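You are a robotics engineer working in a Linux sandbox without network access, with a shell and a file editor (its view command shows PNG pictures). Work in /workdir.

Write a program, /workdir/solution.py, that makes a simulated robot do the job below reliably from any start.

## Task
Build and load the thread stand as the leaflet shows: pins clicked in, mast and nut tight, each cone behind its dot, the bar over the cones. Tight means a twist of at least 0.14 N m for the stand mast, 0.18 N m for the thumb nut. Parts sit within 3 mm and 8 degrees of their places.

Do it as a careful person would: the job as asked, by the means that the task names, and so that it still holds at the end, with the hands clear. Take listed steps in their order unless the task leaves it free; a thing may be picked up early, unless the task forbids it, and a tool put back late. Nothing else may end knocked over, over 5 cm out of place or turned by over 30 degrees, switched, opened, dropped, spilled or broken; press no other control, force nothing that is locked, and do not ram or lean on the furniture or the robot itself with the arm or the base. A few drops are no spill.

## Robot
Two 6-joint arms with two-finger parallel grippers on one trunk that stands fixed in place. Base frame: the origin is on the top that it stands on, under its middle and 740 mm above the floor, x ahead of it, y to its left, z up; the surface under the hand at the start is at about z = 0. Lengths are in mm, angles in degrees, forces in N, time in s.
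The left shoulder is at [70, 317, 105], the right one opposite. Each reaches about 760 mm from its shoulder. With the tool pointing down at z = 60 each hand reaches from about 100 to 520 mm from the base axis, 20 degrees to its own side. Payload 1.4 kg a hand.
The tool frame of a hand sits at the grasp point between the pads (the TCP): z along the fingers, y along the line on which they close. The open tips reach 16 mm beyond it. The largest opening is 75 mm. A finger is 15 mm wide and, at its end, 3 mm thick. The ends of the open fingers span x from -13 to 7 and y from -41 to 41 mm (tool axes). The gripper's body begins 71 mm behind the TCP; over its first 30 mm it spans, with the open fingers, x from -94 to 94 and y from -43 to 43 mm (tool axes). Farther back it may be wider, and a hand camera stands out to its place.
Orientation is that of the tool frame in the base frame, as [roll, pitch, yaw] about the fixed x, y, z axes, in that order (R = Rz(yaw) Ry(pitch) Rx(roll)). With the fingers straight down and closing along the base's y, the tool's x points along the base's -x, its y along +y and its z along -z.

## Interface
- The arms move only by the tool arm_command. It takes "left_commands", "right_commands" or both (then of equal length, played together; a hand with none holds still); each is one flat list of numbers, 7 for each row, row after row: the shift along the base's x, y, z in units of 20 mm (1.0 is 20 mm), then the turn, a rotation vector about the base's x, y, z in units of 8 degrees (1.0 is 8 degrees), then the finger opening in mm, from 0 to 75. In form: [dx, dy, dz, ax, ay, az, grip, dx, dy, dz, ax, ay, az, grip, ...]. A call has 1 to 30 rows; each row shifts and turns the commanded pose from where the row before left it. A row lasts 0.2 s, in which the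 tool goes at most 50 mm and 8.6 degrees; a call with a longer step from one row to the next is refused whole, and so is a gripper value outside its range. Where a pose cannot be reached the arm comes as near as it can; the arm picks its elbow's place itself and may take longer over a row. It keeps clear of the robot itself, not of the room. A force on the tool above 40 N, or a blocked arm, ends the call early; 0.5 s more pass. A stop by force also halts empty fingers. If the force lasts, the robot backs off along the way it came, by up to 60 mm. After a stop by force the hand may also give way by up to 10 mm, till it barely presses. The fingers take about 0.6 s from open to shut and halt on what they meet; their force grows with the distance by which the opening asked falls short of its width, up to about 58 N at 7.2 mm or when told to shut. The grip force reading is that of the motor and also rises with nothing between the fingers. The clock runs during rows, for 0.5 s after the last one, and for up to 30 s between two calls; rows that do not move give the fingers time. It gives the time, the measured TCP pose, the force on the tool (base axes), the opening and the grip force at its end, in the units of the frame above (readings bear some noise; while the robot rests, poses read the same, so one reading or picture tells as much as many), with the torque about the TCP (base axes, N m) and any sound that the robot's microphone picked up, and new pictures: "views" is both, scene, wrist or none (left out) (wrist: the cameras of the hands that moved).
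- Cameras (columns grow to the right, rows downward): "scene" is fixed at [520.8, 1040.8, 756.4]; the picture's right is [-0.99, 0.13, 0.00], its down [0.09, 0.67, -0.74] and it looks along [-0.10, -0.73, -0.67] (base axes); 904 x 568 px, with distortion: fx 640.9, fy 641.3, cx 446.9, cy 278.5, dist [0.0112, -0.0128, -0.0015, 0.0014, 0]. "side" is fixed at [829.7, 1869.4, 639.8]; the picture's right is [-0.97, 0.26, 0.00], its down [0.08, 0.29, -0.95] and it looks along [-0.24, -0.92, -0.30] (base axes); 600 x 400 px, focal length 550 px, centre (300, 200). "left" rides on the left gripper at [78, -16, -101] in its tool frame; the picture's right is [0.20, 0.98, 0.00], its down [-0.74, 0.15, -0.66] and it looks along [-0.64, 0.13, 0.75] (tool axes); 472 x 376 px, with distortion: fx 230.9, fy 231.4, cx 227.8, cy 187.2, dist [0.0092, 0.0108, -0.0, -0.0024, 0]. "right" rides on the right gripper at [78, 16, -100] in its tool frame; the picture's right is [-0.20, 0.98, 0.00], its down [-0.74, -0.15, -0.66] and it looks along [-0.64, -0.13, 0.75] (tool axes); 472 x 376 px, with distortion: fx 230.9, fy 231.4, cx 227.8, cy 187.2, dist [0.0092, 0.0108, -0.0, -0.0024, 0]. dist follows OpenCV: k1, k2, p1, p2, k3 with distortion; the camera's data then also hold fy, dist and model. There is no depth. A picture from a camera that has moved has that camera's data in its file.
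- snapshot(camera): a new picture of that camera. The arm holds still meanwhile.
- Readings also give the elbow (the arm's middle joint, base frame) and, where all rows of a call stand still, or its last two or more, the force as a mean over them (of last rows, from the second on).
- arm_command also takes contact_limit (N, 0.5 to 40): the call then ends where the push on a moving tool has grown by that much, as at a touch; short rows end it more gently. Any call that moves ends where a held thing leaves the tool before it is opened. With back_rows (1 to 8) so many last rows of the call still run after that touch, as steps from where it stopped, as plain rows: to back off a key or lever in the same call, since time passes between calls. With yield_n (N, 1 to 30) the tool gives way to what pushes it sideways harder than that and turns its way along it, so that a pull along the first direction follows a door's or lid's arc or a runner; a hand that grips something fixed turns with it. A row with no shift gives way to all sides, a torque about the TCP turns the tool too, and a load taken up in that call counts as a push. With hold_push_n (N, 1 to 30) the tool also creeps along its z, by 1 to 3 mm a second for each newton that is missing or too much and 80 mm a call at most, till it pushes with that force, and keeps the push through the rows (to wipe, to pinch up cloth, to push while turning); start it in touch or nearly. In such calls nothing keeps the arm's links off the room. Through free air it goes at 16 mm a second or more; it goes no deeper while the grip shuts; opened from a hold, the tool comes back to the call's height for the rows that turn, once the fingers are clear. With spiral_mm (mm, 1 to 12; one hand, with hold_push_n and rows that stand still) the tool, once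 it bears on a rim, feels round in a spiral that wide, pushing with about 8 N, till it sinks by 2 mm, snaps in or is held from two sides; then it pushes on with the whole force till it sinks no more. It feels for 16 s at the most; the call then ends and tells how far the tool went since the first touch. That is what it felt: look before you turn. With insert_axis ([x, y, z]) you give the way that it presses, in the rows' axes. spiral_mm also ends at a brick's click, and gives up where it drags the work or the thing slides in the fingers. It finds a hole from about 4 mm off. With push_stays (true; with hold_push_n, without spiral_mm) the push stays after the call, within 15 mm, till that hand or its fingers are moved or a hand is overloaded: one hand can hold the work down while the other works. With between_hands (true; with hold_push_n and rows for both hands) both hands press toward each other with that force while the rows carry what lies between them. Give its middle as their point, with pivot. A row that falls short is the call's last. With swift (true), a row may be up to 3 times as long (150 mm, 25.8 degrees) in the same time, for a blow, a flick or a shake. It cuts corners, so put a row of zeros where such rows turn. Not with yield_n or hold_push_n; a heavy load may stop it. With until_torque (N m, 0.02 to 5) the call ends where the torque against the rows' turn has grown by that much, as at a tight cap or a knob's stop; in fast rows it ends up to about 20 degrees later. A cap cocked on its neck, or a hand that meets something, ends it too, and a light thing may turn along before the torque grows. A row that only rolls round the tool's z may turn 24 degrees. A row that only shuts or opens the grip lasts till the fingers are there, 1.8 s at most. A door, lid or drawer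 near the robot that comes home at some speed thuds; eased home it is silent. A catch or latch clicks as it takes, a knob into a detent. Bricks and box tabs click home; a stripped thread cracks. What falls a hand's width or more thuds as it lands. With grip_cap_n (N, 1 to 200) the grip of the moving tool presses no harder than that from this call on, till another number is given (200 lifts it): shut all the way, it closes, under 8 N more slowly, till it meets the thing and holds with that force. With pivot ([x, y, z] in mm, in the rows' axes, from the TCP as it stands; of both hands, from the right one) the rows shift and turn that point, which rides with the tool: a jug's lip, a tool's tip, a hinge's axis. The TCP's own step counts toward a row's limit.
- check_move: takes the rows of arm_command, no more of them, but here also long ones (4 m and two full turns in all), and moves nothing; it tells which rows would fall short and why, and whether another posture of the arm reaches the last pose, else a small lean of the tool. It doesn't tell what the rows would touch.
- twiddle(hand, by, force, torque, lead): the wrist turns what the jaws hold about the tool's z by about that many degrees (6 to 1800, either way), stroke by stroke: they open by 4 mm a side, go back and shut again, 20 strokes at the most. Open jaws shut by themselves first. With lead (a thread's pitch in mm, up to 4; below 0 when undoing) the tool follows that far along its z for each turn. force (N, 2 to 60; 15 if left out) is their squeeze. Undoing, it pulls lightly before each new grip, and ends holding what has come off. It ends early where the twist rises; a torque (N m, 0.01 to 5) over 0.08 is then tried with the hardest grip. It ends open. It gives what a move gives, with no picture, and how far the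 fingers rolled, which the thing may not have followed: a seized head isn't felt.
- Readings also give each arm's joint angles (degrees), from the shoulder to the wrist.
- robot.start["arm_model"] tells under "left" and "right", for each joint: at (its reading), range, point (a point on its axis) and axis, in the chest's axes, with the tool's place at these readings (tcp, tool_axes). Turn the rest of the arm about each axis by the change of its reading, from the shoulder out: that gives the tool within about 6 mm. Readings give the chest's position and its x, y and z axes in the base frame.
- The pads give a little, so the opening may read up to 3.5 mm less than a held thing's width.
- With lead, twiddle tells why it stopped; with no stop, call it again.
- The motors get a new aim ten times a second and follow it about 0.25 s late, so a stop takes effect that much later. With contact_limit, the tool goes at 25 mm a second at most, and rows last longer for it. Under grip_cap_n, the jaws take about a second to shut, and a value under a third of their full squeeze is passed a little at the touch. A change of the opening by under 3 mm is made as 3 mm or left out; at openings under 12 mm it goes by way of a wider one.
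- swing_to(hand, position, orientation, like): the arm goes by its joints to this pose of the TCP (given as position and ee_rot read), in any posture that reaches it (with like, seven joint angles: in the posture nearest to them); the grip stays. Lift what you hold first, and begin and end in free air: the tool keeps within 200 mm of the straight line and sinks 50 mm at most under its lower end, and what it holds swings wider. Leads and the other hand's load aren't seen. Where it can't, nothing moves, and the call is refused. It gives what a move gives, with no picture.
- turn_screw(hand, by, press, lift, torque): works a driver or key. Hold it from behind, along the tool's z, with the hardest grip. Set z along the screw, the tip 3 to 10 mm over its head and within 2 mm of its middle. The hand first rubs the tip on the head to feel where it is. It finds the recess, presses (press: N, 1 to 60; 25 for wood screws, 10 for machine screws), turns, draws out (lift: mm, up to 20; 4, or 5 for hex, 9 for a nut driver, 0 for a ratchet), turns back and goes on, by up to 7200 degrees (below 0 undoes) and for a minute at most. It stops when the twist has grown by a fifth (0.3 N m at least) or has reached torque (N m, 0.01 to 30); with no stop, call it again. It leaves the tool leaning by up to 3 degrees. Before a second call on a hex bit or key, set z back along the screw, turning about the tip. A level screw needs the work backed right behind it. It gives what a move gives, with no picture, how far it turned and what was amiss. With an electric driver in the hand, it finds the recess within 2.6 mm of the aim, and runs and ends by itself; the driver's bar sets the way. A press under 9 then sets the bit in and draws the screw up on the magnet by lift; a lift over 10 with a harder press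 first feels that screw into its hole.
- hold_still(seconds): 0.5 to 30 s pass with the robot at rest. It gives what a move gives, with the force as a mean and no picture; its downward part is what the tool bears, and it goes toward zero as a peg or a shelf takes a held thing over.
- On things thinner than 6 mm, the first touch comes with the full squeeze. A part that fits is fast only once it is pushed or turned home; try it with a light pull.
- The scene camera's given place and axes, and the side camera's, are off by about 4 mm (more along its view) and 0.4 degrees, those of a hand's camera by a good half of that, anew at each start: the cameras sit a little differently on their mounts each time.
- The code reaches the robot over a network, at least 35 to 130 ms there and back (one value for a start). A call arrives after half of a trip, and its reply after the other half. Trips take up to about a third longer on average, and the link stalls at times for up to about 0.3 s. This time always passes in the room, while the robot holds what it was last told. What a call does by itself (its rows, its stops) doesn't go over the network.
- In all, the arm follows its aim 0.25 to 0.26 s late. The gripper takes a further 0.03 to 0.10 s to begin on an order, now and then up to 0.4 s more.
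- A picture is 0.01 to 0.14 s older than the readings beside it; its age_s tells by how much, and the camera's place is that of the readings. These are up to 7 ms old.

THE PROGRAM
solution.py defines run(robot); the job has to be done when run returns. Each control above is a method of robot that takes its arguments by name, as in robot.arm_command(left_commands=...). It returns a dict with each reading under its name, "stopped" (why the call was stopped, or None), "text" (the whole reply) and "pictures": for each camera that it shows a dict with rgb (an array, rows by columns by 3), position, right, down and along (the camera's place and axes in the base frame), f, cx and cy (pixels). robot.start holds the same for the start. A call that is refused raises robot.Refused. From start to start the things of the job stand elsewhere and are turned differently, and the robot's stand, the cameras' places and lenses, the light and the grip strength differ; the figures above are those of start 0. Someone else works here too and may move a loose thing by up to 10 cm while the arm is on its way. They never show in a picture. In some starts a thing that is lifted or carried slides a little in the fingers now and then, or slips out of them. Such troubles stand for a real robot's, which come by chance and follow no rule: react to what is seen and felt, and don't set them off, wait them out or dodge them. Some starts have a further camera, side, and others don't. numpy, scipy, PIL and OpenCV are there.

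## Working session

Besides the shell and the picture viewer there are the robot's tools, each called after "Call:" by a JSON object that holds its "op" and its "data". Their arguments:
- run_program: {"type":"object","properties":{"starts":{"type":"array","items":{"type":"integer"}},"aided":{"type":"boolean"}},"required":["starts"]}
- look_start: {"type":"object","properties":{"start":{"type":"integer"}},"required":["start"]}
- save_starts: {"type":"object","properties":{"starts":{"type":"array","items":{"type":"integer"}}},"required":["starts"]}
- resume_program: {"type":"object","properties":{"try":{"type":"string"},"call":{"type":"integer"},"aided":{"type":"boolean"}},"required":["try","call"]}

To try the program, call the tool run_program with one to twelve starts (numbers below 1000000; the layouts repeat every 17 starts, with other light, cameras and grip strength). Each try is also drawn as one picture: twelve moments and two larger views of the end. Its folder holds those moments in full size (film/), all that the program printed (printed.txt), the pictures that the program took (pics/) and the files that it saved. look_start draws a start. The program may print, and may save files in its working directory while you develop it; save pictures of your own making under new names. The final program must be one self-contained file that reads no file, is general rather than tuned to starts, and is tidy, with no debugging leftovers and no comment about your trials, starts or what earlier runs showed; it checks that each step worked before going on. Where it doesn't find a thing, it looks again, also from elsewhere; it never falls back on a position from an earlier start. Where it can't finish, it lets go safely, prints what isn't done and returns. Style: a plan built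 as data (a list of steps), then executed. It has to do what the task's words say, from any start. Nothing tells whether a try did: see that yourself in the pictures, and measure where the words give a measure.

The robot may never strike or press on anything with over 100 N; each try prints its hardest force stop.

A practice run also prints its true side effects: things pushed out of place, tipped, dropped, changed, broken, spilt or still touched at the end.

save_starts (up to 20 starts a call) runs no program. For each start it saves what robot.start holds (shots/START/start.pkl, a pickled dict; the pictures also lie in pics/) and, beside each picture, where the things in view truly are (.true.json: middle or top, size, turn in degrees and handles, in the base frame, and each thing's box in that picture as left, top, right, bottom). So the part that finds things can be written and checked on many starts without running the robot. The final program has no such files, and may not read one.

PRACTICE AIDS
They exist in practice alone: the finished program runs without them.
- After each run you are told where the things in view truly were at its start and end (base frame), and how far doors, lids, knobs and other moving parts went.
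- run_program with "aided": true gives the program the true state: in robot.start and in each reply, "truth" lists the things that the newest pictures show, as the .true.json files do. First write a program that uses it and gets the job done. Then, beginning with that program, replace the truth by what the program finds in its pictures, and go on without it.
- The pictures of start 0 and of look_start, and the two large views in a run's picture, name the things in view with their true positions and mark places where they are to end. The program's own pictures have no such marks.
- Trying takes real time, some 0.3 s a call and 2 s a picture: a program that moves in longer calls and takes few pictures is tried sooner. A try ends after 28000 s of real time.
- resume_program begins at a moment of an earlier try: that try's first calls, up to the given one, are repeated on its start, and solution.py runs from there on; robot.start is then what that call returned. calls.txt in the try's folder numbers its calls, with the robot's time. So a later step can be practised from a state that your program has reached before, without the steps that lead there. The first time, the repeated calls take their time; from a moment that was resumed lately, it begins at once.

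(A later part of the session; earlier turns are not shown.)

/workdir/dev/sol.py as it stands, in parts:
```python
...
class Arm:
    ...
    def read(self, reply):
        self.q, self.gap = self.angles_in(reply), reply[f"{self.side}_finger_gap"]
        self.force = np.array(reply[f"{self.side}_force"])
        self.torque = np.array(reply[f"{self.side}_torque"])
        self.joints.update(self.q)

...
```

Call:
{"op": "run_program", "data": {"starts": [112,113,114,115,116,117,118,119,120,121,122,123]}}

```text
start 112: the program ran to its end; ended at 1132 s after 761 calls; force stops 0; side effects: none; picture: runs/039_start112/film.png
truly, at the start (base frame, mm): cone holder middle [164.0, 106.0, 20.0], turned 168.0 degrees; overlock cone middle [449.0, -395.0, 54.0], turned -135.0 degrees; cone holder middle [421.0, 93.0, 20.0], turned 31.0 degrees; overlock cone middle [358.0, -389.0, 54.0], turned -83.0 degrees; cone holder middle [176.0, -10.0, 20.0], turned 148.0 degrees; overlock cone middle [539.0, -473.0, 54.0], turned -87.0 degrees; cone holder middle [443.0, 279.0, 20.0], turned -125.0 degrees; overlock cone middle [346.0, -503.0, 54.0], turned -140.0 degrees; guide bar middle [169.0, -280.0, 5.0], turned -87.0 degrees; pin cushion middle [429.0, 171.0, 17.0], turned -87.0 degrees; spool pin middle [265.0, 100.0, 51.0], turned -90.0 degrees; spool pin middle [265.0, 52.0, 51.0], turned -90.0 degrees; spool pin middle [265.0, 4.0, 51.0], turned -90.0 degrees; spool pin middle [265.0, -44.0, 51.0], turned -90.0 degrees; stand mast middle [265.0, -100.0, 103.0], turned -90.0 degrees; thumb nut middle [254.0, -250.0, 9.0], turned -111.0 degrees
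truly, at the end (base frame, mm): cone holder middle [438.0, -93.0, 50.0], turned 147.0 degrees; overlock cone middle [438.0, -15.0, 88.0], turned -84.0 degrees; cone holder middle [438.0, -208.0, 50.0], turned 51.0 degrees; overlock cone middle [438.0, -92.0, 88.0], turned -32.0 degrees; cone holder middle [437.0, -285.0, 50.0], turned 87.0 degrees; overlock cone middle [438.0, -209.0, 88.0], turned -27.0 degrees; cone holder middle [439.0, -15.0, 50.0], turned -165.0 degrees; overlock cone middle [437.0, -285.0, 88.0], turned -110.0 degrees; guide bar middle [438.0, -151.0, 200.0], turned -91.0 degrees; pin cushion middle [384.0, -149.0, 33.0], turned -127.0 degrees; spool pin middle [438.0, -285.0, 57.0], turned -141.0 degrees; spool pin middle [438.0, -92.0, 57.0], turned -101.0 degrees; spool pin middle [438.0, -208.0, 57.0], turned 159.0 degrees; spool pin middle [438.0, -15.0, 57.0], turned -69.0 degrees; stand mast middle [438.0, -150.0, 123.0], turned -110.0 degrees; thumb nut middle [438.0, -150.0, 214.0], turned 159.0 degrees
The mast is tight at 0.29 N m.
Setback with the cone at 58 mm along the row: the green cone is not where it was.
The nut is tight at 0.35 N m.
The thread stand is built and loaded.

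start 113: the program ran to its end; ended at 1125 s after 711 calls; force stops 0; side effects: none; picture: runs/039_start113/film.png
truly, at the start (base frame, mm): cone holder middle [139.0, -9.0, 20.0], turned -107.0 degrees; overlock cone middle [459.0, -437.0, 54.0], turned -81.0 degrees; cone holder middle [415.0, 279.0, 20.0], turned -31.0 degrees; overlock cone middle [373.0, -445.0, 54.0], turned -91.0 degrees; cone holder middle [450.0, 74.0, 20.0], turned -97.0 degrees; overlock cone middle [577.0, -529.0, 54.0], turned -122.0 degrees; cone holder middle [171.0, 178.0, 20.0], turned -169.0 degrees; overlock cone middle [365.0, -528.0, 54.0], turned -58.0 degrees; guide bar middle [276.0, -410.0, 5.0], turned -95.0 degrees; pin cushion middle [430.0, 164.0, 17.0], turned -172.0 degrees; spool pin middle [272.0, 93.0, 51.0], turned -80.0 degrees; spool pin middle [280.0, 45.0, 51.0], turned -80.0 degrees; spool pin middle [289.0, -2.0, 51.0], turned -80.0 degrees; spool pin middle [297.0, -49.0, 51.0], turned -80.0 degrees; stand mast middle [307.0, -104.0, 103.0], turned -80.0 degrees; thumb nut middle [311.0, -179.0, 9.0], turned -120.0 degrees
truly, at the end (base frame, mm): cone holder middle [438.0, -257.0, 50.0], turned 134.0 degrees; overlock cone middle [438.0, -66.0, 88.0], turned -31.0 degrees; cone holder middle [437.0, -65.0, 50.0], turned -80.0 degrees; overlock cone middle [437.0, -142.0, 88.0], turned -11.0 degrees; cone holder middle [437.0, -335.0, 50.0], turned -140.0 degrees; overlock cone middle [438.0, -258.0, 88.0], turned -51.0 degrees; cone holder middle [438.0, -142.0, 50.0], turned 170.0 degrees; overlock cone middle [438.0, -335.0, 88.0], turned -18.0 degrees; guide bar middle [439.0, -200.0, 200.0], turned 90.0 degrees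; pin cushion middle [384.0, -199.0, 33.0], turned 138.0 degrees; spool pin middle [438.0, -335.0, 57.0], turned -140.0 degrees; spool pin middle [438.0, -142.0, 57.0], turned -99.0 degrees; spool pin middle [438.0, -65.0, 57.0], turned -130.0 degrees; spool pin middle [438.0, -258.0, 57.0], turned -179.0 degrees; stand mast middle [438.0, -200.0, 123.0], turned -100.0 degrees; thumb nut middle [438.0, -200.0, 214.0], turned -179.0 degrees
The mast is tight at 0.36 N m.
Setback with the holder at -135 mm along the row: the holder is not where it was.
The nut is tight at 0.43 N m.
The thread stand is built and loaded.

start 114: the program ran to its end; ended at 1191 s after 754 calls; force stops 0; side effects: none; picture: runs/039_start114/film.png
truly, at the start (base frame, mm): cone holder middle [69.0, 91.0, 20.0], turned 38.0 degrees; overlock cone middle [481.0, -337.0, 54.0], turned -123.0 degrees; cone holder middle [356.0, 317.0, 20.0], turned 63.0 degrees; overlock cone middle [327.0, -326.0, 54.0], turned -97.0 degrees; cone holder middle [437.0, 181.0, 20.0], turned 75.0 degrees; overlock cone middle [467.0, -457.0, 54.0], turned -82.0 degrees; cone holder middle [572.0, 247.0, 20.0], turned -132.0 degrees; overlock cone middle [359.0, -431.0, 54.0], turned 77.0 degrees; guide bar middle [163.0, -243.0, 5.0], turned -85.0 degrees; pin cushion middle [209.0, 233.0, 17.0], turned 67.0 degrees; spool pin middle [294.0, 137.0, 51.0], turned -89.0 degrees; spool pin middle [296.0, 89.0, 51.0], turned -89.0 degrees; spool pin middle [297.0, 41.0, 51.0], turned -89.0 degrees; spool pin middle [298.0, -7.0, 51.0], turned -89.0 degrees; stand mast middle [299.0, -63.0, 103.0], turned -89.0 degrees; thumb nut middle [276.0, -173.0, 9.0], turned -90.0 degrees
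truly, at the end (base frame, mm): cone holder middle [438.0, -235.0, 50.0], turned 37.0 degrees; overlock cone middle [438.0, 34.0, 88.0], turned -83.0 degrees; cone holder middle [438.0, -43.0, 50.0], turned -8.0 degrees; overlock cone middle [437.0, -42.0, 88.0], turned -16.0 degrees; cone holder middle [438.0, -158.0, 50.0], turned 75.0 degrees; overlock cone middle [438.0, -158.0, 88.0], turned 32.0 degrees; cone holder middle [438.0, 35.0, 50.0], turned -151.0 degrees; overlock cone middle [438.0, -236.0, 88.0], turned 107.0 degrees; guide bar middle [438.0, -101.0, 200.0], turned -89.0 degrees; pin cushion middle [385.0, -101.0, 33.0], turned -3.0 degrees; spool pin middle [438.0, 35.0, 57.0], turned -101.0 degrees; spool pin middle [438.0, -235.0, 57.0], turned -141.0 degrees; spool pin middle [438.0, -42.0, 57.0], turned -101.0 degrees; spool pin middle [438.0, -158.0, 57.0], turned 160.0 degrees; stand mast middle [438.0, -100.0, 123.0], turned -110.0 degrees; thumb nut middle [438.0, -100.0, 214.0], turned -131.0 degrees
The mast is tight at 0.29 N m.
Setback with the cone at -58 mm along the row: the red cone has slipped out of the fingers.
The nut is tight at 0.33 N m.
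The thread stand is built and loaded.

start 115: the program ran to its end; ended at 1106 s after 738 calls; force stops 0; side effects: none; picture: runs/039_start115/film.png
truly, at the start (base frame, mm): cone holder middle [181.0, 242.0, 20.0], turned -132.0 degrees; overlock cone middle [461.0, -330.0, 54.0], turned -100.0 degrees; cone holder middle [183.0, -89.0, 20.0], turned -126.0 degrees; overlock cone middle [354.0, -360.0, 54.0], turned -110.0 degrees; cone holder middle [513.0, 166.0, 20.0], turned -89.0 degrees; overlock cone middle [557.0, -418.0, 54.0], turned -107.0 degrees; cone holder middle [389.0, 177.0, 20.0], turned -148.0 degrees; overlock cone middle [397.0, -460.0, 54.0], turned -91.0 degrees; guide bar middle [193.0, -311.0, 5.0], turned -92.0 degrees; pin cushion middle [406.0, 367.0, 17.0], turned 142.0 degrees; spool pin middle [287.0, 171.0, 51.0], turned -90.0 degrees; spool pin middle [287.0, 123.0, 51.0], turned -90.0 degrees; spool pin middle [288.0, 75.0, 51.0], turned -90.0 degrees; spool pin middle [288.0, 27.0, 51.0], turned -90.0 degrees; stand mast middle [289.0, -29.0, 103.0], turned -90.0 degrees; thumb nut middle [286.0, -222.0, 9.0], turned -71.0 degrees
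truly, at the end (base frame, mm): cone holder middle [437.0, -235.0, 50.0], turned 168.0 degrees; overlock cone middle [438.0, 34.0, 88.0], turned -60.0 degrees; cone holder middle [438.0, -43.0, 50.0], turned -125.0 degrees; overlock cone middle [438.0, -42.0, 88.0], turned -11.0 degrees; cone holder middle [438.0, 35.0, 50.0], turned -109.0 degrees; overlock cone middle [438.0, -158.0, 88.0], turned -17.0 degrees; cone holder middle [438.0, -157.0, 50.0], turned -139.0 degrees; overlock cone middle [438.0, -235.0, 88.0], turned -50.0 degrees; guide bar middle [439.0, -100.0, 200.0], turned -90.0 degrees; pin cushion middle [383.0, -100.0, 33.0], turned 122.0 degrees; spool pin middle [438.0, 35.0, 57.0], turned -110.0 degrees; spool pin middle [438.0, -235.0, 57.0], turned -141.0 degrees; spool pin middle [438.0, -42.0, 57.0], turned -100.0 degrees; spool pin middle [438.0, -158.0, 57.0], turned 160.0 degrees; stand mast middle [438.0, -100.0, 123.0], turned -106.0 degrees; thumb nut middle [438.0, -100.0, 214.0], turned -126.0 degrees
The mast is tight at 0.25 N m.
The nut is tight at 0.61 N m.
The thread stand is built and loaded.

start 116: the program ran to its end; ended at 1041 s after 678 calls; force stops 0; side effects: none; picture: runs/039_start116/film.png
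truly, at the start (base frame, mm): cone holder middle [197.0, -9.0, 20.0], turned -150.0 degrees; overlock cone middle [464.0, -462.0, 54.0], turned -102.0 degrees; cone holder middle [125.0, 165.0, 20.0], turned 40.0 degrees; overlock cone middle [368.0, -452.0, 54.0], turned 109.0 degrees; cone holder middle [437.0, 69.0, 20.0], turned 134.0 degrees; overlock cone middle [438.0, -565.0, 54.0], turned -86.0 degrees; cone holder middle [609.0, 137.0, 20.0], turned 179.0 degrees; overlock cone middle [349.0, -549.0, 54.0], turned -107.0 degrees; guide bar middle [205.0, -416.0, 5.0], turned -83.0 degrees; pin cushion middle [303.0, 217.0, 17.0], turned 23.0 degrees; spool pin middle [310.0, 104.0, 51.0], turned -91.0 degrees; spool pin middle [309.0, 56.0, 51.0], turned -91.0 degrees; spool pin middle [309.0, 8.0, 51.0], turned -91.0 degrees; spool pin middle [308.0, -40.0, 51.0], turned -91.0 degrees; stand mast middle [307.0, -96.0, 103.0], turned -91.0 degrees; thumb nut middle [303.0, -249.0, 9.0], turned -70.0 degrees
truly, at the end (base frame, mm): cone holder middle [438.0, -335.0, 50.0], turned 140.0 degrees; overlock cone middle [439.0, -65.0, 88.0], turned -51.0 degrees; cone holder middle [437.0, -258.0, 50.0], turned 7.0 degrees; overlock cone middle [437.0, -142.0, 88.0], turned -151.0 degrees; cone holder middle [438.0, -142.0, 50.0], turned 144.0 degrees; overlock cone middle [436.0, -259.0, 88.0], turned -95.0 degrees; cone holder middle [439.0, -65.0, 50.0], turned 159.0 degrees; overlock cone middle [438.0, -335.0, 88.0], turned -77.0 degrees; guide bar middle [438.0, -201.0, 200.0], turned 90.0 degrees; pin cushion middle [384.0, -200.0, 33.0], turned -37.0 degrees; spool pin middle [438.0, -335.0, 57.0], turned -151.0 degrees; spool pin middle [438.0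, -142.0, 57.0], turned -101.0 degrees; spool pin middle [438.0, -65.0, 57.0], turned -130.0 degrees; spool pin middle [438.0, -258.0, 57.0], turned 169.0 degrees; stand mast middle [438.0, -200.0, 123.0], turned -120.0 degrees; thumb nut middle [438.0, -200.0, 214.0], turned -99.0 degrees
The mast is tight at 0.31 N m.
Setback with the nut at 0 mm along the row: the nut is not where it was.
The nut is tight at 0.55 N m.
The thread stand is built and loaded.

start 117: the program ran to its end; ended at 1218 s after 799 calls; force stops 0; side effects: none; picture: runs/039_start117/film.png
truly, at the start (base frame, mm): cone holder middle [150.0, 243.0, 20.0], turned -81.0 degrees; overlock cone middle [447.0, -361.0, 54.0], turned -78.0 degrees; cone holder middle [166.0, -31.0, 20.0], turned 171.0 degrees; overlock cone middle [340.0, -352.0, 54.0], turned -113.0 degrees; cone holder middle [394.0, 182.0, 20.0], turned -151.0 degrees; overlock cone middle [457.0, -474.0, 54.0], turned -89.0 degrees; cone holder middle [507.0, 165.0, 20.0], turned 39.0 degrees; overlock cone middle [345.0, -461.0, 54.0], turned -75.0 degrees; guide bar middle [211.0, -270.0, 5.0], turned -87.0 degrees; pin cushion middle [161.0, 96.0, 17.0], turned 9.0 degrees; spool pin middle [280.0, 154.0, 51.0], turned -82.0 degrees; spool pin middle [286.0, 106.0, 51.0], turned -82.0 degrees; spool pin middle [293.0, 59.0, 51.0], turned -82.0 degrees; spool pin middle [299.0, 11.0, 51.0], turned -82.0 degrees; stand mast middle [307.0, -44.0, 103.0], turned -82.0 degrees; thumb nut middle [267.0, -218.0, 9.0], turned -114.0 degrees
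truly, at the end (base frame, mm): cone holder middle [437.0, -235.0, 50.0], turned 150.0 degrees; overlock cone middle [439.0, 34.0, 88.0], turned -27.0 degrees; cone holder middle [438.0, -42.0, 50.0], turned 166.0 degrees; overlock cone middle [437.0, -41.0, 88.0], turned -83.0 degrees; cone holder middle [438.0, -158.0, 50.0], turned -131.0 degrees; overlock cone middle [439.0, -158.0, 88.0], turned 11.0 degrees; cone holder middle [439.0, 35.0, 50.0], turned 30.0 degrees; overlock cone middle [437.0, -235.0, 88.0], turned -34.0 degrees; guide bar middle [439.0, -99.0, 200.0], turned -91.0 degrees; pin cushion middle [384.0, -100.0, 33.0], turned -52.0 degrees; spool pin middle [438.0, -235.0, 57.0], turned -131.0 degrees; spool pin middle [438.0, -42.0, 57.0], turned -99.0 degrees; spool pin middle [438.0, -158.0, 57.0], turned -179.0 degrees; stand mast middle [438.0, -100.0, 123.0], turned -100.0 degrees; thumb nut middle [438.0, -100.0, 214.0], turned 170.0 degrees; pin block middle [292.0, 54.0, 13.0], turned -82.0 degrees
The mast is tight at 0.38 N m.
The nut is tight at 0.55 N m.
The thread stand is built and loaded.

start 118: the program ran to its end; ended at 1173 s after 764 calls; force stops 0; side effects: none; picture: runs/039_start118/film.png
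truly, at the start (base frame, mm): cone holder middle [182.0, -38.0, 20.0], turned 74.0 degrees; overlock cone middle [487.0, -329.0, 54.0], turned -97.0 degrees; cone holder middle [514.0, 216.0, 20.0], turned -62.0 degrees; overlock cone middle [346.0, -339.0, 54.0], turned -95.0 degrees; cone holder middle [429.0, 157.0, 20.0], turned 97.0 degrees; overlock cone middle [497.0, -437.0, 54.0], turned -104.0 degrees; cone holder middle [298.0, 340.0, 20.0], turned 119.0 degrees; overlock cone middle [357.0, -463.0, 54.0], turned 176.0 degrees; guide bar middle [226.0, -300.0, 5.0], turned -69.0 degrees; pin cushion middle [629.0, 287.0, 17.0], turned -122.0 degrees; spool pin middle [263.0, 216.0, 51.0], turned -88.0 degrees; spool pin middle [265.0, 168.0, 51.0], turned -88.0 degrees; spool pin middle [266.0, 120.0, 51.0], turned -88.0 degrees; spool pin middle [268.0, 72.0, 51.0], turned -88.0 degrees; stand mast middle [270.0, 16.0, 103.0], turned -88.0 degrees; thumb nut middle [322.0, -45.0, 9.0], turned -93.0 degrees
truly, at the end (base frame, mm): cone holder middle [437.0, -235.0, 50.0], turned 24.0 degrees; overlock cone middle [439.0, 35.0, 88.0], turned -58.0 degrees; cone holder middle [438.0, 35.0, 50.0], turned -83.0 degrees; overlock cone middle [437.0, -41.0, 88.0], turned -44.0 degrees; cone holder middle [437.0, -158.0, 50.0], turned 116.0 degrees; overlock cone middle [437.0, -158.0, 88.0], turned -4.0 degrees; cone holder middle [438.0, -42.0, 50.0], turned 38.0 degrees; overlock cone middle [437.0, -235.0, 88.0], turned -133.0 degrees; guide bar middle [438.0, -100.0, 200.0], turned 89.0 degrees; pin cushion middle [384.0, -100.0, 33.0], turned -132.0 degrees; stand mast middle [438.0, -100.0, 123.0], turned -110.0 degrees; thumb nut middle [438.0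, -100.0, 214.0], turned -121.0 degrees; pin block middle [266.0, 115.0, 13.0], turned -88.0 degrees
The mast is tight at 0.26 N m.
Setback with the cone at -135 mm along the row: the blue cone is not where it was.
The nut is tight at 0.68 N m.
The thread stand is built and loaded.

start 119: the program ran to its end; ended at 1151 s after 746 calls; force stops 0; side effects: none; picture: runs/039_start119/film.png
truly, at the start (base frame, mm): cone holder middle [445.0, 404.0, 20.0], turned -130.0 degrees; overlock cone middle [318.0, -1.0, 54.0], turned -139.0 degrees; cone holder middle [398.0, 628.0, 20.0], turned -33.0 degrees; overlock cone middle [222.0, 66.0, 54.0], turned -161.0 degrees; cone holder middle [634.0, 375.0, 20.0], turned -45.0 degrees; overlock cone middle [260.0, -102.0, 54.0], turned -154.0 degrees; cone holder middle [609.0, 518.0, 20.0], turned 154.0 degrees; overlock cone middle [128.0, 20.0, 54.0], turned -123.0 degrees; guide bar middle [126.0, 183.0, 5.0], turned -129.0 degrees; pin cushion middle [752.0, 439.0, 17.0], turned 7.0 degrees; spool pin middle [414.0, 479.0, 51.0], turned -143.0 degrees; spool pin middle [376.0, 450.0, 51.0], turned -143.0 degrees; spool pin middle [338.0, 421.0, 51.0], turned -143.0 degrees; spool pin middle [299.0, 392.0, 51.0], turned -143.0 degrees; stand mast middle [255.0, 358.0, 103.0], turned -143.0 degrees; thumb nut middle [347.0, 316.0, 9.0], turned -27.0 degrees
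truly, at the end (base frame, mm): cone holder middle [355.0, 90.0, 50.0], turned -176.0 degrees; overlock cone middle [547.0, 281.0, 88.0], turned -94.0 degrees; cone holder middle [411.0, 144.0, 50.0], turned -179.0 degrees; overlock cone middle [492.0, 226.0, 88.0], turned -177.0 degrees; cone holder middle [547.0, 281.0, 50.0], turned -60.0 degrees; overlock cone middle [411.0, 144.0, 88.0], turned -139.0 degrees; cone holder middle [492.0, 226.0, 50.0], turned 61.0 degrees; overlock cone middle [356.0, 89.0, 88.0], turned -77.0 degrees; guide bar middle [451.0, 184.0, 200.0], turned 45.0 degrees; pin cushion middle [412.0, 224.0, 33.0], turned -38.0 degrees; spool pin middle [356.0, 90.0, 57.0], turned 152.0 degrees; spool pin middle [492.0, 226.0, 57.0], turned -146.0 degrees; spool pin middle [410.0, 144.0, 57.0], turned 95.0 degrees; spool pin middle [547.0, 281.0, 57.0], turned -167.0 degrees; stand mast middle [451.0, 185.0, 123.0], turned -175.0 degrees; thumb nut middle [451.0, 185.0, 214.0], turned -84.0 degrees
The mast is tight at 0.31 N m.
The nut is tight at 0.64 N m.
The thread stand is built and loaded.

start 120: the program ran to its end; ended at 1215 s after 809 calls; force stops 0; side effects: none; picture: runs/039_start120/film.png
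truly, at the start (base frame, mm): cone holder middle [459.0, 161.0, 20.0], turned -58.0 degrees; overlock cone middle [429.0, -355.0, 54.0], turned -110.0 degrees; cone holder middle [169.0, -30.0, 20.0], turned 58.0 degrees; overlock cone middle [328.0, -342.0, 54.0], turned -10.0 degrees; cone holder middle [642.0, 208.0, 20.0], turned 44.0 degrees; overlock cone middle [526.0, -469.0, 54.0], turned -69.0 degrees; cone holder middle [149.0, 177.0, 20.0], turned -143.0 degrees; overlock cone middle [329.0, -438.0, 54.0], turned -106.0 degrees; guide bar middle [187.0, -247.0, 5.0], turned -92.0 degrees; pin cushion middle [201.0, 67.0, 17.0], turned 5.0 degrees; spool pin middle [308.0, 161.0, 51.0], turned -98.0 degrees; spool pin middle [301.0, 113.0, 51.0], turned -98.0 degrees; spool pin middle [295.0, 66.0, 51.0], turned -98.0 degrees; spool pin middle [289.0, 18.0, 51.0], turned -98.0 degrees; stand mast middle [281.0, -37.0, 103.0], turned -98.0 degrees; thumb nut middle [282.0, -126.0, 9.0], turned -72.0 degrees
truly, at the end (base frame, mm): cone holder middle [439.0, 35.0, 50.0], turned -69.0 degrees; overlock cone middle [438.0, 36.0, 88.0], turned -60.0 degrees; cone holder middle [439.0, -235.0, 50.0], turned 8.0 degrees; overlock cone middle [439.0, -42.0, 88.0], turned 10.0 degrees; cone holder middle [439.0, -42.0, 50.0], turned -14.0 degrees; overlock cone middle [438.0, -158.0, 88.0], turned 33.0 degrees; cone holder middle [438.0, -158.0, 50.0], turned 171.0 degrees; overlock cone middle [438.0, -235.0, 88.0], turned -66.0 degrees; guide bar middle [438.0, -101.0, 200.0], turned 89.0 degrees; pin cushion middle [384.0, -100.0, 33.0], turned -56.0 degrees; spool pin middle [438.0, 35.0, 57.0], turned -101.0 degrees; spool pin middle [438.0, -235.0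, 57.0], turned -141.0 degrees; spool pin middle [438.0, -42.0, 57.0], turned -100.0 degrees; spool pin middle [438.0, -158.0, 57.0], turned -72.0 degrees; stand mast middle [438.0, -100.0, 123.0], turned -120.0 degrees; thumb nut middle [438.0, -100.0, 214.0], turned -123.0 degrees
The mast is tight at 0.34 N m.
Setback with the bar at 0 mm along the row: the bar is not where it was.
Setback with the bar at 0 mm along the row: the bar is not where it was.
The nut is tight at 0.62 N m.
The thread stand is built and loaded.

start 121: the program ran to its end; ended at 1120 s after 733 calls; force stops 0; side effects: none; picture: runs/039_start121/film.png
truly, at the start (base frame, mm): cone holder middle [163.0, 63.0, 20.0], turned 41.0 degrees; overlock cone middle [443.0, -399.0, 54.0], turned -102.0 degrees; cone holder middle [376.0, 267.0, 20.0], turned -22.0 degrees; overlock cone middle [338.0, -405.0, 54.0], turned -117.0 degrees; cone holder middle [538.0, 300.0, 20.0], turned -117.0 degrees; overlock cone middle [470.0, -503.0, 54.0], turned -56.0 degrees; cone holder middle [472.0, 124.0, 20.0], turned -67.0 degrees; overlock cone middle [379.0, -496.0, 54.0], turned -75.0 degrees; guide bar middle [253.0, -398.0, 5.0], turned -99.0 degrees; pin cushion middle [194.0, 163.0, 17.0], turned 149.0 degrees; spool pin middle [313.0, 143.0, 51.0], turned -101.0 degrees; spool pin middle [304.0, 96.0, 51.0], turned -101.0 degrees; spool pin middle [295.0, 49.0, 51.0], turned -101.0 degrees; spool pin middle [287.0, 2.0, 51.0], turned -101.0 degrees; stand mast middle [276.0, -53.0, 103.0], turned -101.0 degrees; thumb nut middle [315.0, -142.0, 9.0], turned -124.0 degrees
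truly, at the end (base frame, mm): cone holder middle [438.0, -285.0, 50.0], turned -34.0 degrees; overlock cone middle [438.0, -15.0, 88.0], turned -52.0 degrees; cone holder middle [438.0, -92.0, 50.0], turned -80.0 degrees; overlock cone middle [438.0, -92.0, 88.0], turned -47.0 degrees; cone holder middle [438.0, -14.0, 50.0], turned -154.0 degrees; overlock cone middle [438.0, -208.0, 88.0], turned 25.0 degrees; cone holder middle [438.0, -207.0, 50.0], turned -45.0 degrees; overlock cone middle [438.0, -285.0, 88.0], turned -45.0 degrees; guide bar middle [438.0, -151.0, 200.0], turned 89.0 degrees; pin cushion middle [384.0, -150.0, 33.0], turned 89.0 degrees; spool pin middle [438.0, -15.0, 57.0], turned -110.0 degrees; spool pin middle [438.0, -285.0, 57.0], turned -160.0 degrees; spool pin middle [438.0, -92.0, 57.0], turned -100.0 degrees; spool pin middle [438.0, -208.0, 57.0], turned 160.0 degrees; stand mast middle [438.0, -150.0, 123.0], turned -130.0 degrees; thumb nut middle [438.0, -150.0, 214.0], turned -175.0 degrees
The mast is tight at 0.27 N m.
The nut is tight at 0.54 N m.
The thread stand is built and loaded.

start 122: the program ran to its end; ended at 1159 s after 799 calls; force stops 0; side effects: none; picture: runs/039_start122/film.png
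truly, at the start (base frame, mm): cone holder middle [305.0, 410.0, 20.0], turned 8.0 degrees; overlock cone middle [466.0, -304.0, 54.0], turned -100.0 degrees; cone holder middle [290.0, 301.0, 20.0], turned 11.0 degrees; overlock cone middle [357.0, -273.0, 54.0], turned -92.0 degrees; cone holder middle [477.0, 321.0, 20.0], turned -105.0 degrees; overlock cone middle [515.0, -409.0, 54.0], turned -90.0 degrees; cone holder middle [486.0, 204.0, 20.0], turned 158.0 degrees; overlock cone middle [403.0, -417.0, 54.0], turned 41.0 degrees; guide bar middle [231.0, -255.0, 5.0], turned -100.0 degrees; pin cushion middle [310.0, 201.0, 17.0], turned 125.0 degrees; spool pin middle [230.0, 197.0, 51.0], turned -93.0 degrees; spool pin middle [227.0, 150.0, 51.0], turned -93.0 degrees; spool pin middle [224.0, 102.0, 51.0], turned -93.0 degrees; spool pin middle [221.0, 54.0, 51.0], turned -93.0 degrees; stand mast middle [218.0, -2.0, 103.0], turned -93.0 degrees; thumb nut middle [305.0, -99.0, 9.0], turned -102.0 degrees
truly, at the end (base frame, mm): cone holder middle [438.0, 85.0, 50.0], turned -45.0 degrees; overlock cone middle [439.0, 86.0, 88.0], turned -50.0 degrees; cone holder middle [438.0, 9.0, 50.0], turned -74.0 degrees; overlock cone middle [439.0, 8.0, 88.0], turned -72.0 degrees; cone holder middle [439.0, -185.0, 50.0], turned -155.0 degrees; overlock cone middle [438.0, -108.0, 88.0], turned 0.0 degrees; cone holder middle [438.0, -108.0, 50.0], turned 158.0 degrees; overlock cone middle [438.0, -185.0, 88.0], turned 82.0 degrees; guide bar middle [438.0, -50.0, 200.0], turned -89.0 degrees; pin cushion middle [384.0, -50.0, 33.0], turned 46.0 degrees; spool pin middle [438.0, -108.0, 57.0], turned 149.0 degrees; spool pin middle [438.0, -185.0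, 57.0], turned -140.0 degrees; stand mast middle [438.0, -50.0, 123.0], turned -131.0 degrees; thumb nut middle [438.0, -50.0, 214.0], turned -150.0 degrees; pin block middle [223.0, 97.0, 13.0], turned -93.0 degrees
The mast is tight at 0.33 N m.
The nut is tight at 0.49 N m.
The thread stand is built and loaded.

start 123: the program ran to its end; ended at 1146 s after 769 calls; force stops 0; side effects: none; picture: runs/039_start123/film.png
truly, at the start (base frame, mm): cone holder middle [141.0, -79.0, 20.0], turned 170.0 degrees; overlock cone middle [486.0, -364.0, 54.0], turned -94.0 degrees; cone holder middle [437.0, 373.0, 20.0], turned 42.0 degrees; overlock cone middle [359.0, -351.0, 54.0], turned -101.0 degrees; cone holder middle [619.0, 176.0, 20.0], turned 57.0 degrees; overlock cone middle [486.0, -487.0, 54.0], turned -73.0 degrees; cone holder middle [158.0, 258.0, 20.0], turned -123.0 degrees; overlock cone middle [393.0, -452.0, 54.0], turned -98.0 degrees; guide bar middle [250.0, -306.0, 5.0], turned -95.0 degrees; pin cushion middle [411.0, 188.0, 17.0], turned 138.0 degrees; spool pin middle [280.0, 212.0, 51.0], turned -85.0 degrees; spool pin middle [284.0, 164.0, 51.0], turned -85.0 degrees; spool pin middle [288.0, 116.0, 51.0], turned -85.0 degrees; spool pin middle [292.0, 69.0, 51.0], turned -85.0 degrees; stand mast middle [297.0, 13.0, 103.0], turned -85.0 degrees; thumb nut middle [316.0, -55.0, 9.0], turned -64.0 degrees
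truly, at the end (base frame, mm): cone holder middle [438.0, -235.0, 50.0], turned 112.0 degrees; overlock cone middle [438.0, 34.0, 88.0], turned -44.0 degrees; cone holder middle [438.0, 34.0, 50.0], turned 3.0 degrees; overlock cone middle [438.0, -42.0, 88.0], turned -10.0 degrees; cone holder middle [439.0, -42.0, 50.0], turned -11.0 degrees; overlock cone middle [438.0, -159.0, 88.0], turned 26.0 degrees; cone holder middle [439.0, -158.0, 50.0], turned 56.0 degrees; overlock cone middle [438.0, -235.0, 88.0], turned -67.0 degrees; guide bar middle [439.0, -101.0, 200.0], turned -90.0 degrees; pin cushion middle [384.0, -100.0, 33.0], turned 68.0 degrees; spool pin middle [438.0, 35.0, 57.0], turned -100.0 degrees; spool pin middle [438.0, -235.0, 57.0], turned -141.0 degrees; spool pin middle [438.0, -42.0, 57.0], turned -120.0 degrees; spool pin middle [438.0, -158.0, 57.0], turned 169.0 degrees; stand mast middle [438.0, -100.0, 123.0], turned -110.0 degrees; thumb nut middle [438.0, -100.0, 214.0], turned -115.0 degrees
The mast is tight at 0.23 N m.
The nut is tight at 0.34 N m.
The thread stand is built and loaded.
```

```bash
cd /workdir; ls runs/039_start114/film; python3 - <<'EOF'
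import cv2,glob,numpy as np
tiles=[]
for n in range(112,124):
    f=sorted(p for p in glob.glob(f'runs/039_start{n}/pics/*.png') if 'left' in p or 'right' in p)
    print(n,len(f),f[-1])
EOF
```

```text
00_0s.png
01_44s.png
02_140s.png
03_218s.png
04_326s.png
05_458s.png
06_605s.png
07_684s.png
08_761s.png
09_819s.png
10_1128s.png
11_1191s.png
112 205 runs/039_start112/pics/806_right.png
113 194 runs/039_start113/pics/751_right.png
114 201 runs/039_start114/pics/796_right.png
115 197 runs/039_start115/pics/777_right.png
116 183 runs/039_start116/pics/716_right.png
117 209 runs/039_start117/pics/846_right.png
118 199 runs/039_start118/pics/804_right.png
119 201 runs/039_start119/pics/788_left.png
120 218 runs/039_start120/pics/853_right.png
121 198 runs/039_start121/pics/773_left.png
122 207 runs/039_start122/pics/844_right.png
123 205 runs/039_start123/pics/812_right.png
```

View /workdir/runs/039_start114/film.png

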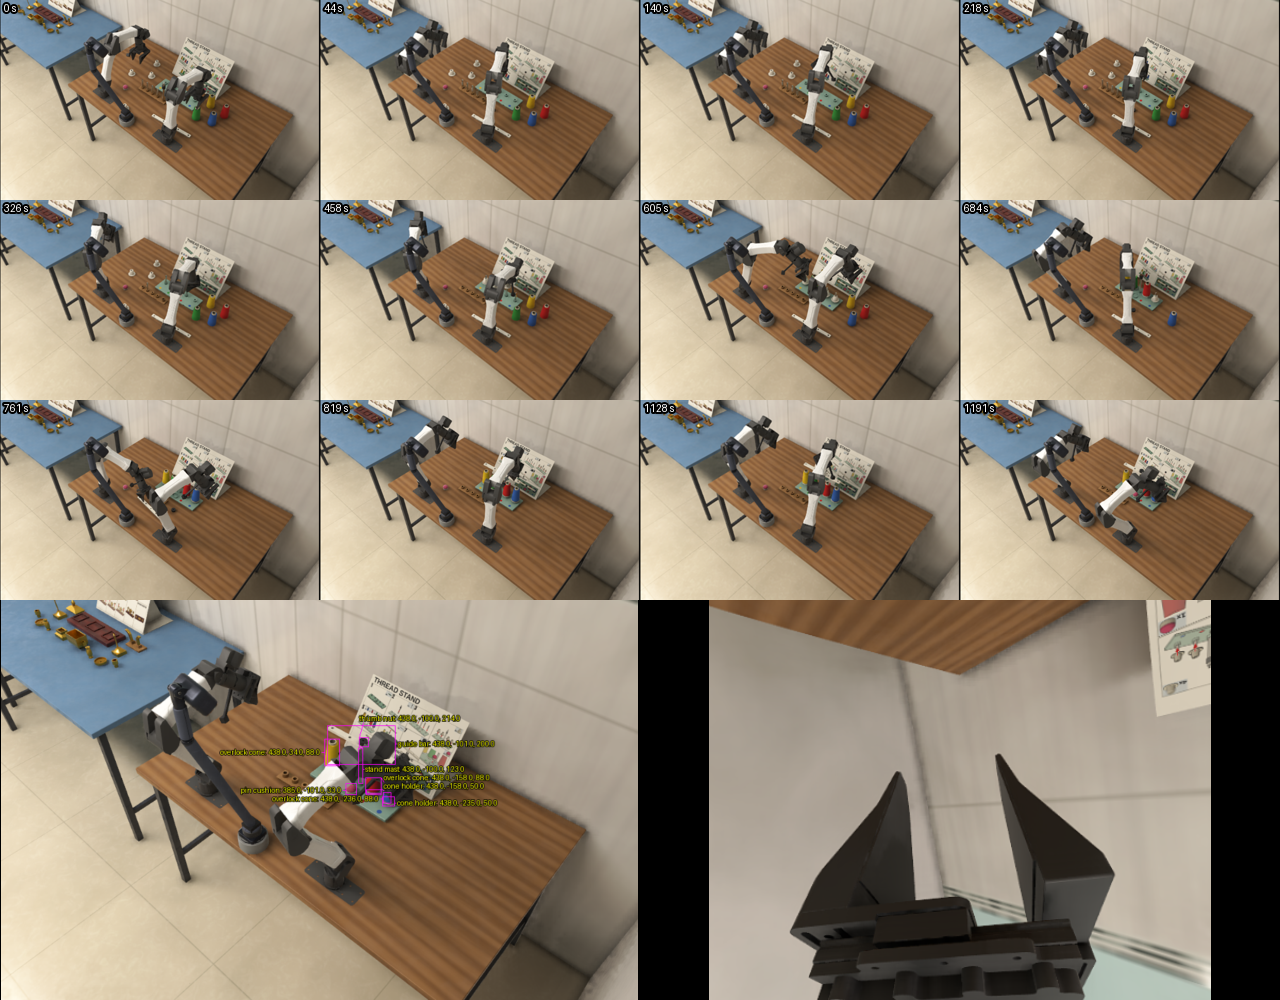

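```bash
cd /workdir && python3 - <<'EOF'
import cv2,glob,json,numpy as np
tiles=[]
for n in range(112,124):
    f=sorted(p for p in glob.glob(f'runs/039_start{n}/pics/*.png') if 'left' in p or 'right' in p)[-1]
    im=cv2.resize(cv2.imread(f),(420,335));cv2.putText(im,str(n),(5,22),0,.8,(0,0,255),2);tiles.append(im)
    j=json.load(open(f[:-3]+'json'));print(n,j['position'],open(f'runs/039_start{n}/calls.txt').read().split('\n')[-4:-1])
cv2.imwrite('tmp/mos039.png',np.vstack([np.hstack(tiles[k:k+4]) for k in (0,4,8)]))
EOF
grep -n "def make_way" -A28 dev/src/60_move.py
```

```text
112 [124.1, -176.7, 338.2] ['759 1127.8 s arm_command', '760 1128.6 s arm_command', '761 1131.8 s arm_command']
113 [225.5, -48.9, 337.6] ['709 1120.1 s arm_command', '710 1120.9 s arm_command', '711 1125.0 s arm_command']
114 [217.7, -68.4, 302.8] ['752 1186.6 s arm_command', '753 1187.6 s arm_command', '754 1190.7 s arm_command']
115 [225.7, -274.6, 341.9] ['736 1102.6 s arm_command', '737 1103.4 s arm_command', '738 1106.2 s arm_command']
116 [159.1, -285.7, 357.4] ['676 1037.0 s arm_command', '677 1038.0 s arm_command', '678 1041.0 s arm_command']
117 [367.6, -309.2, 305.5] ['797 1213.9 s arm_command', '798 1214.8 s arm_command', '799 1218.3 s arm_command']
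118 [345.4, -373.5, 304.1] ['762 1168.7 s arm_command', '763 1169.5 s arm_command', '764 1173.2 s arm_command']
119 [335.5, 279.3, 324.7] ['744 1143.9 s arm_command', '745 1147.7 s arm_command', '746 1151.3 s arm_command']
120 [182.2, -209.4, 324.4] ['807 1211.6 s arm_command', '808 1212.3 s arm_command', '809 1215.2 s arm_command']
121 [198.9, 31.4, 350.9] ['731 1115.3 s arm_command', '732 1116.1 s arm_command', '733 1119.6 s arm_command']
122 [245.0, -134.7, 320.7] ['797 1154.8 s arm_command', '798 1155.6 s arm_command', '799 1159.2 s arm_command']
123 [301.6, -254.7, 316.9] ['767 1142.7 s arm_command', '768 1143.5 s arm_command', '769 1146.3 s arm_command']
257:    def make_way(self, arm, points, floor=0.0):
258-        """Draw an arm back to a posture far from some points."""
259-        space = Space(self, arm, arm.gap, floor=floor)
260-        q = postures(arm, self.rng, 400, (240, 320), (170, 300))
261-        mine = arm.balls_at(q, space.hand[::-6])[:, :-3, :3]
262-        apart = cdist(mine.reshape(-1, 3), points).min(1).reshape(len(q), -1)
263-        merit = (apart.min(1).clip(0, 330) + 0.3 * apart.clip(0, 330).mean(1) - 0.5 * np.abs(q[:, 0] - 10)
264-                 - 0.4 * np.abs(q[:, 4] - 90) - 0.3 * np.abs(q[:, 5])
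265-                 + 20 * (space.clearance(q) - TRAVEL_MARGIN - 12).clip(None, 0))
266-        for k in np.argsort(-merit)[:3]:
267-            path = space.route(arm.q, q[k], self.rng)
268-            if path:
269-                arm.refuge = None
270-                self.follow(arm, path)
271-                arm.parked = True
272-                return
273-
274-    def rise(self, arm):
275-        """Lift a hand from its first pose to above all that stands on the table."""
276-        T, base = arm.tool.pose(), arm_base(arm.side)
277-        azimuth = bearing(T[:3, 3] - base)
278-        lifted = tool_pose(T[:3, 3] + 55 * UP, bearing(-T[:3, 0]), 18)
279-        high = tool_pose(base * [1, 1, 0] + 290 * towards(azimuth) + 265 * UP, azimuth, 35)
280-        self.follow(arm, [*self.line(arm, lifted), arm.angles_for(high)[0]], 25)
281-
282-    def vantage(self, arms, points, worth, floor=0.0):
283-        """The arm and posture from which a hand's camera sees the most worth of some points."""
284-        best = (0, None, None)
285-        for arm in arms:
```

View /workdir/tmp/mos039.png

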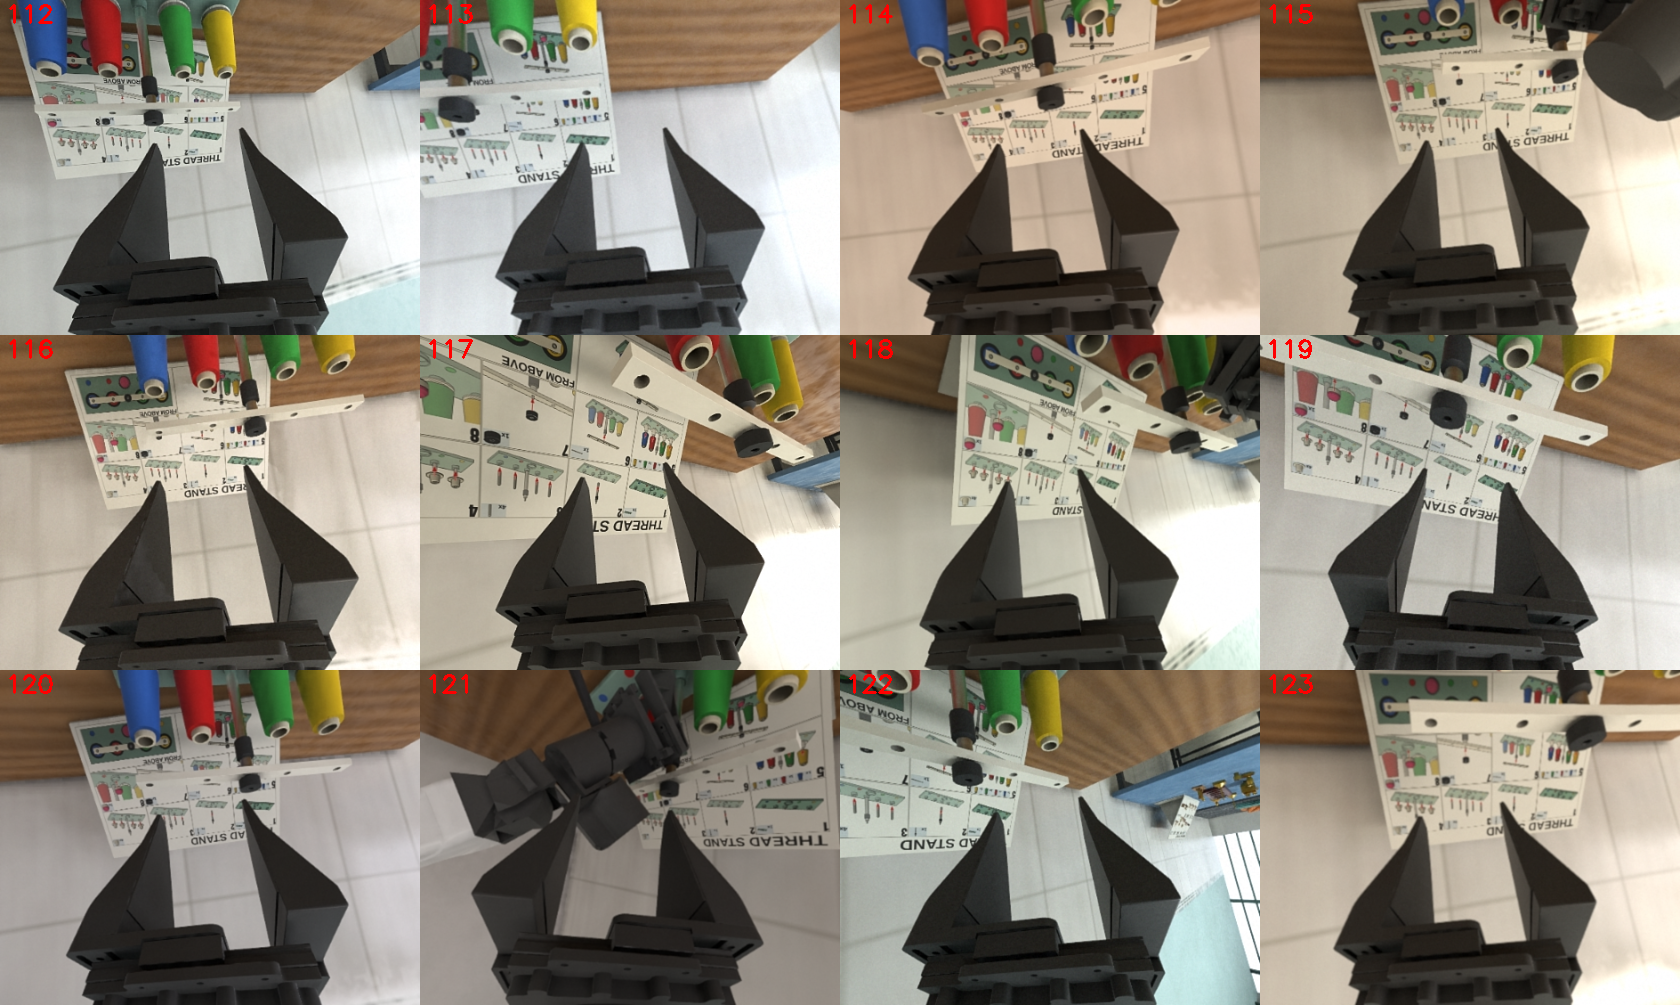

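```bash
cd /workdir && python3 - <<'EOF'
import cv2,glob,json,numpy as np
ys={112:-150,113:-200,114:-100,115:-100,116:-200,117:-100,118:-100,119:185,120:-100,121:-150,122:-50,123:-100}
A,B=[],[]
for n in range(112,124):
    f=sorted(p for p in glob.glob(f'runs/039_start{n}/pics/*right.png'))[1]
    im=cv2.resize(cv2.imread(f)[::-1,::-1][126:],(400,212)).copy();cv2.putText(im,str(n),(5,22),0,.8,(0,0,255),2);A.append(im)
    j=json.load(open(f'runs/039_start{n}/pics/000_scene.json'));im=cv2.imread(sorted(glob.glob(f'runs/039_start{n}/film/*'))[-1])
    d=np.array([400,ys[n],150])-j['position'];z=d@j['along'];u=j['cx']+j['f']*(d@j['right'])/z;v=j['cy']+j['f']*(d@j['down'])/z
    s=j['f']/z*800/400
    im=cv2.warpAffine(im,np.array([[s,0,u-200*s],[0,s,v-140*s]]),(400,260),flags=cv2.WARP_INVERSE_MAP|cv2.INTER_CUBIC);cv2.putText(im,str(n),(5,22),0,.8,(0,0,255),2);B.append(im)
cv2.imwrite('tmp/mos039b.png',np.vstack([np.hstack(T[k:k+4]) for k in (0,4,8) for T in (A,B)]))
EOF
```

```text
(no output)
```

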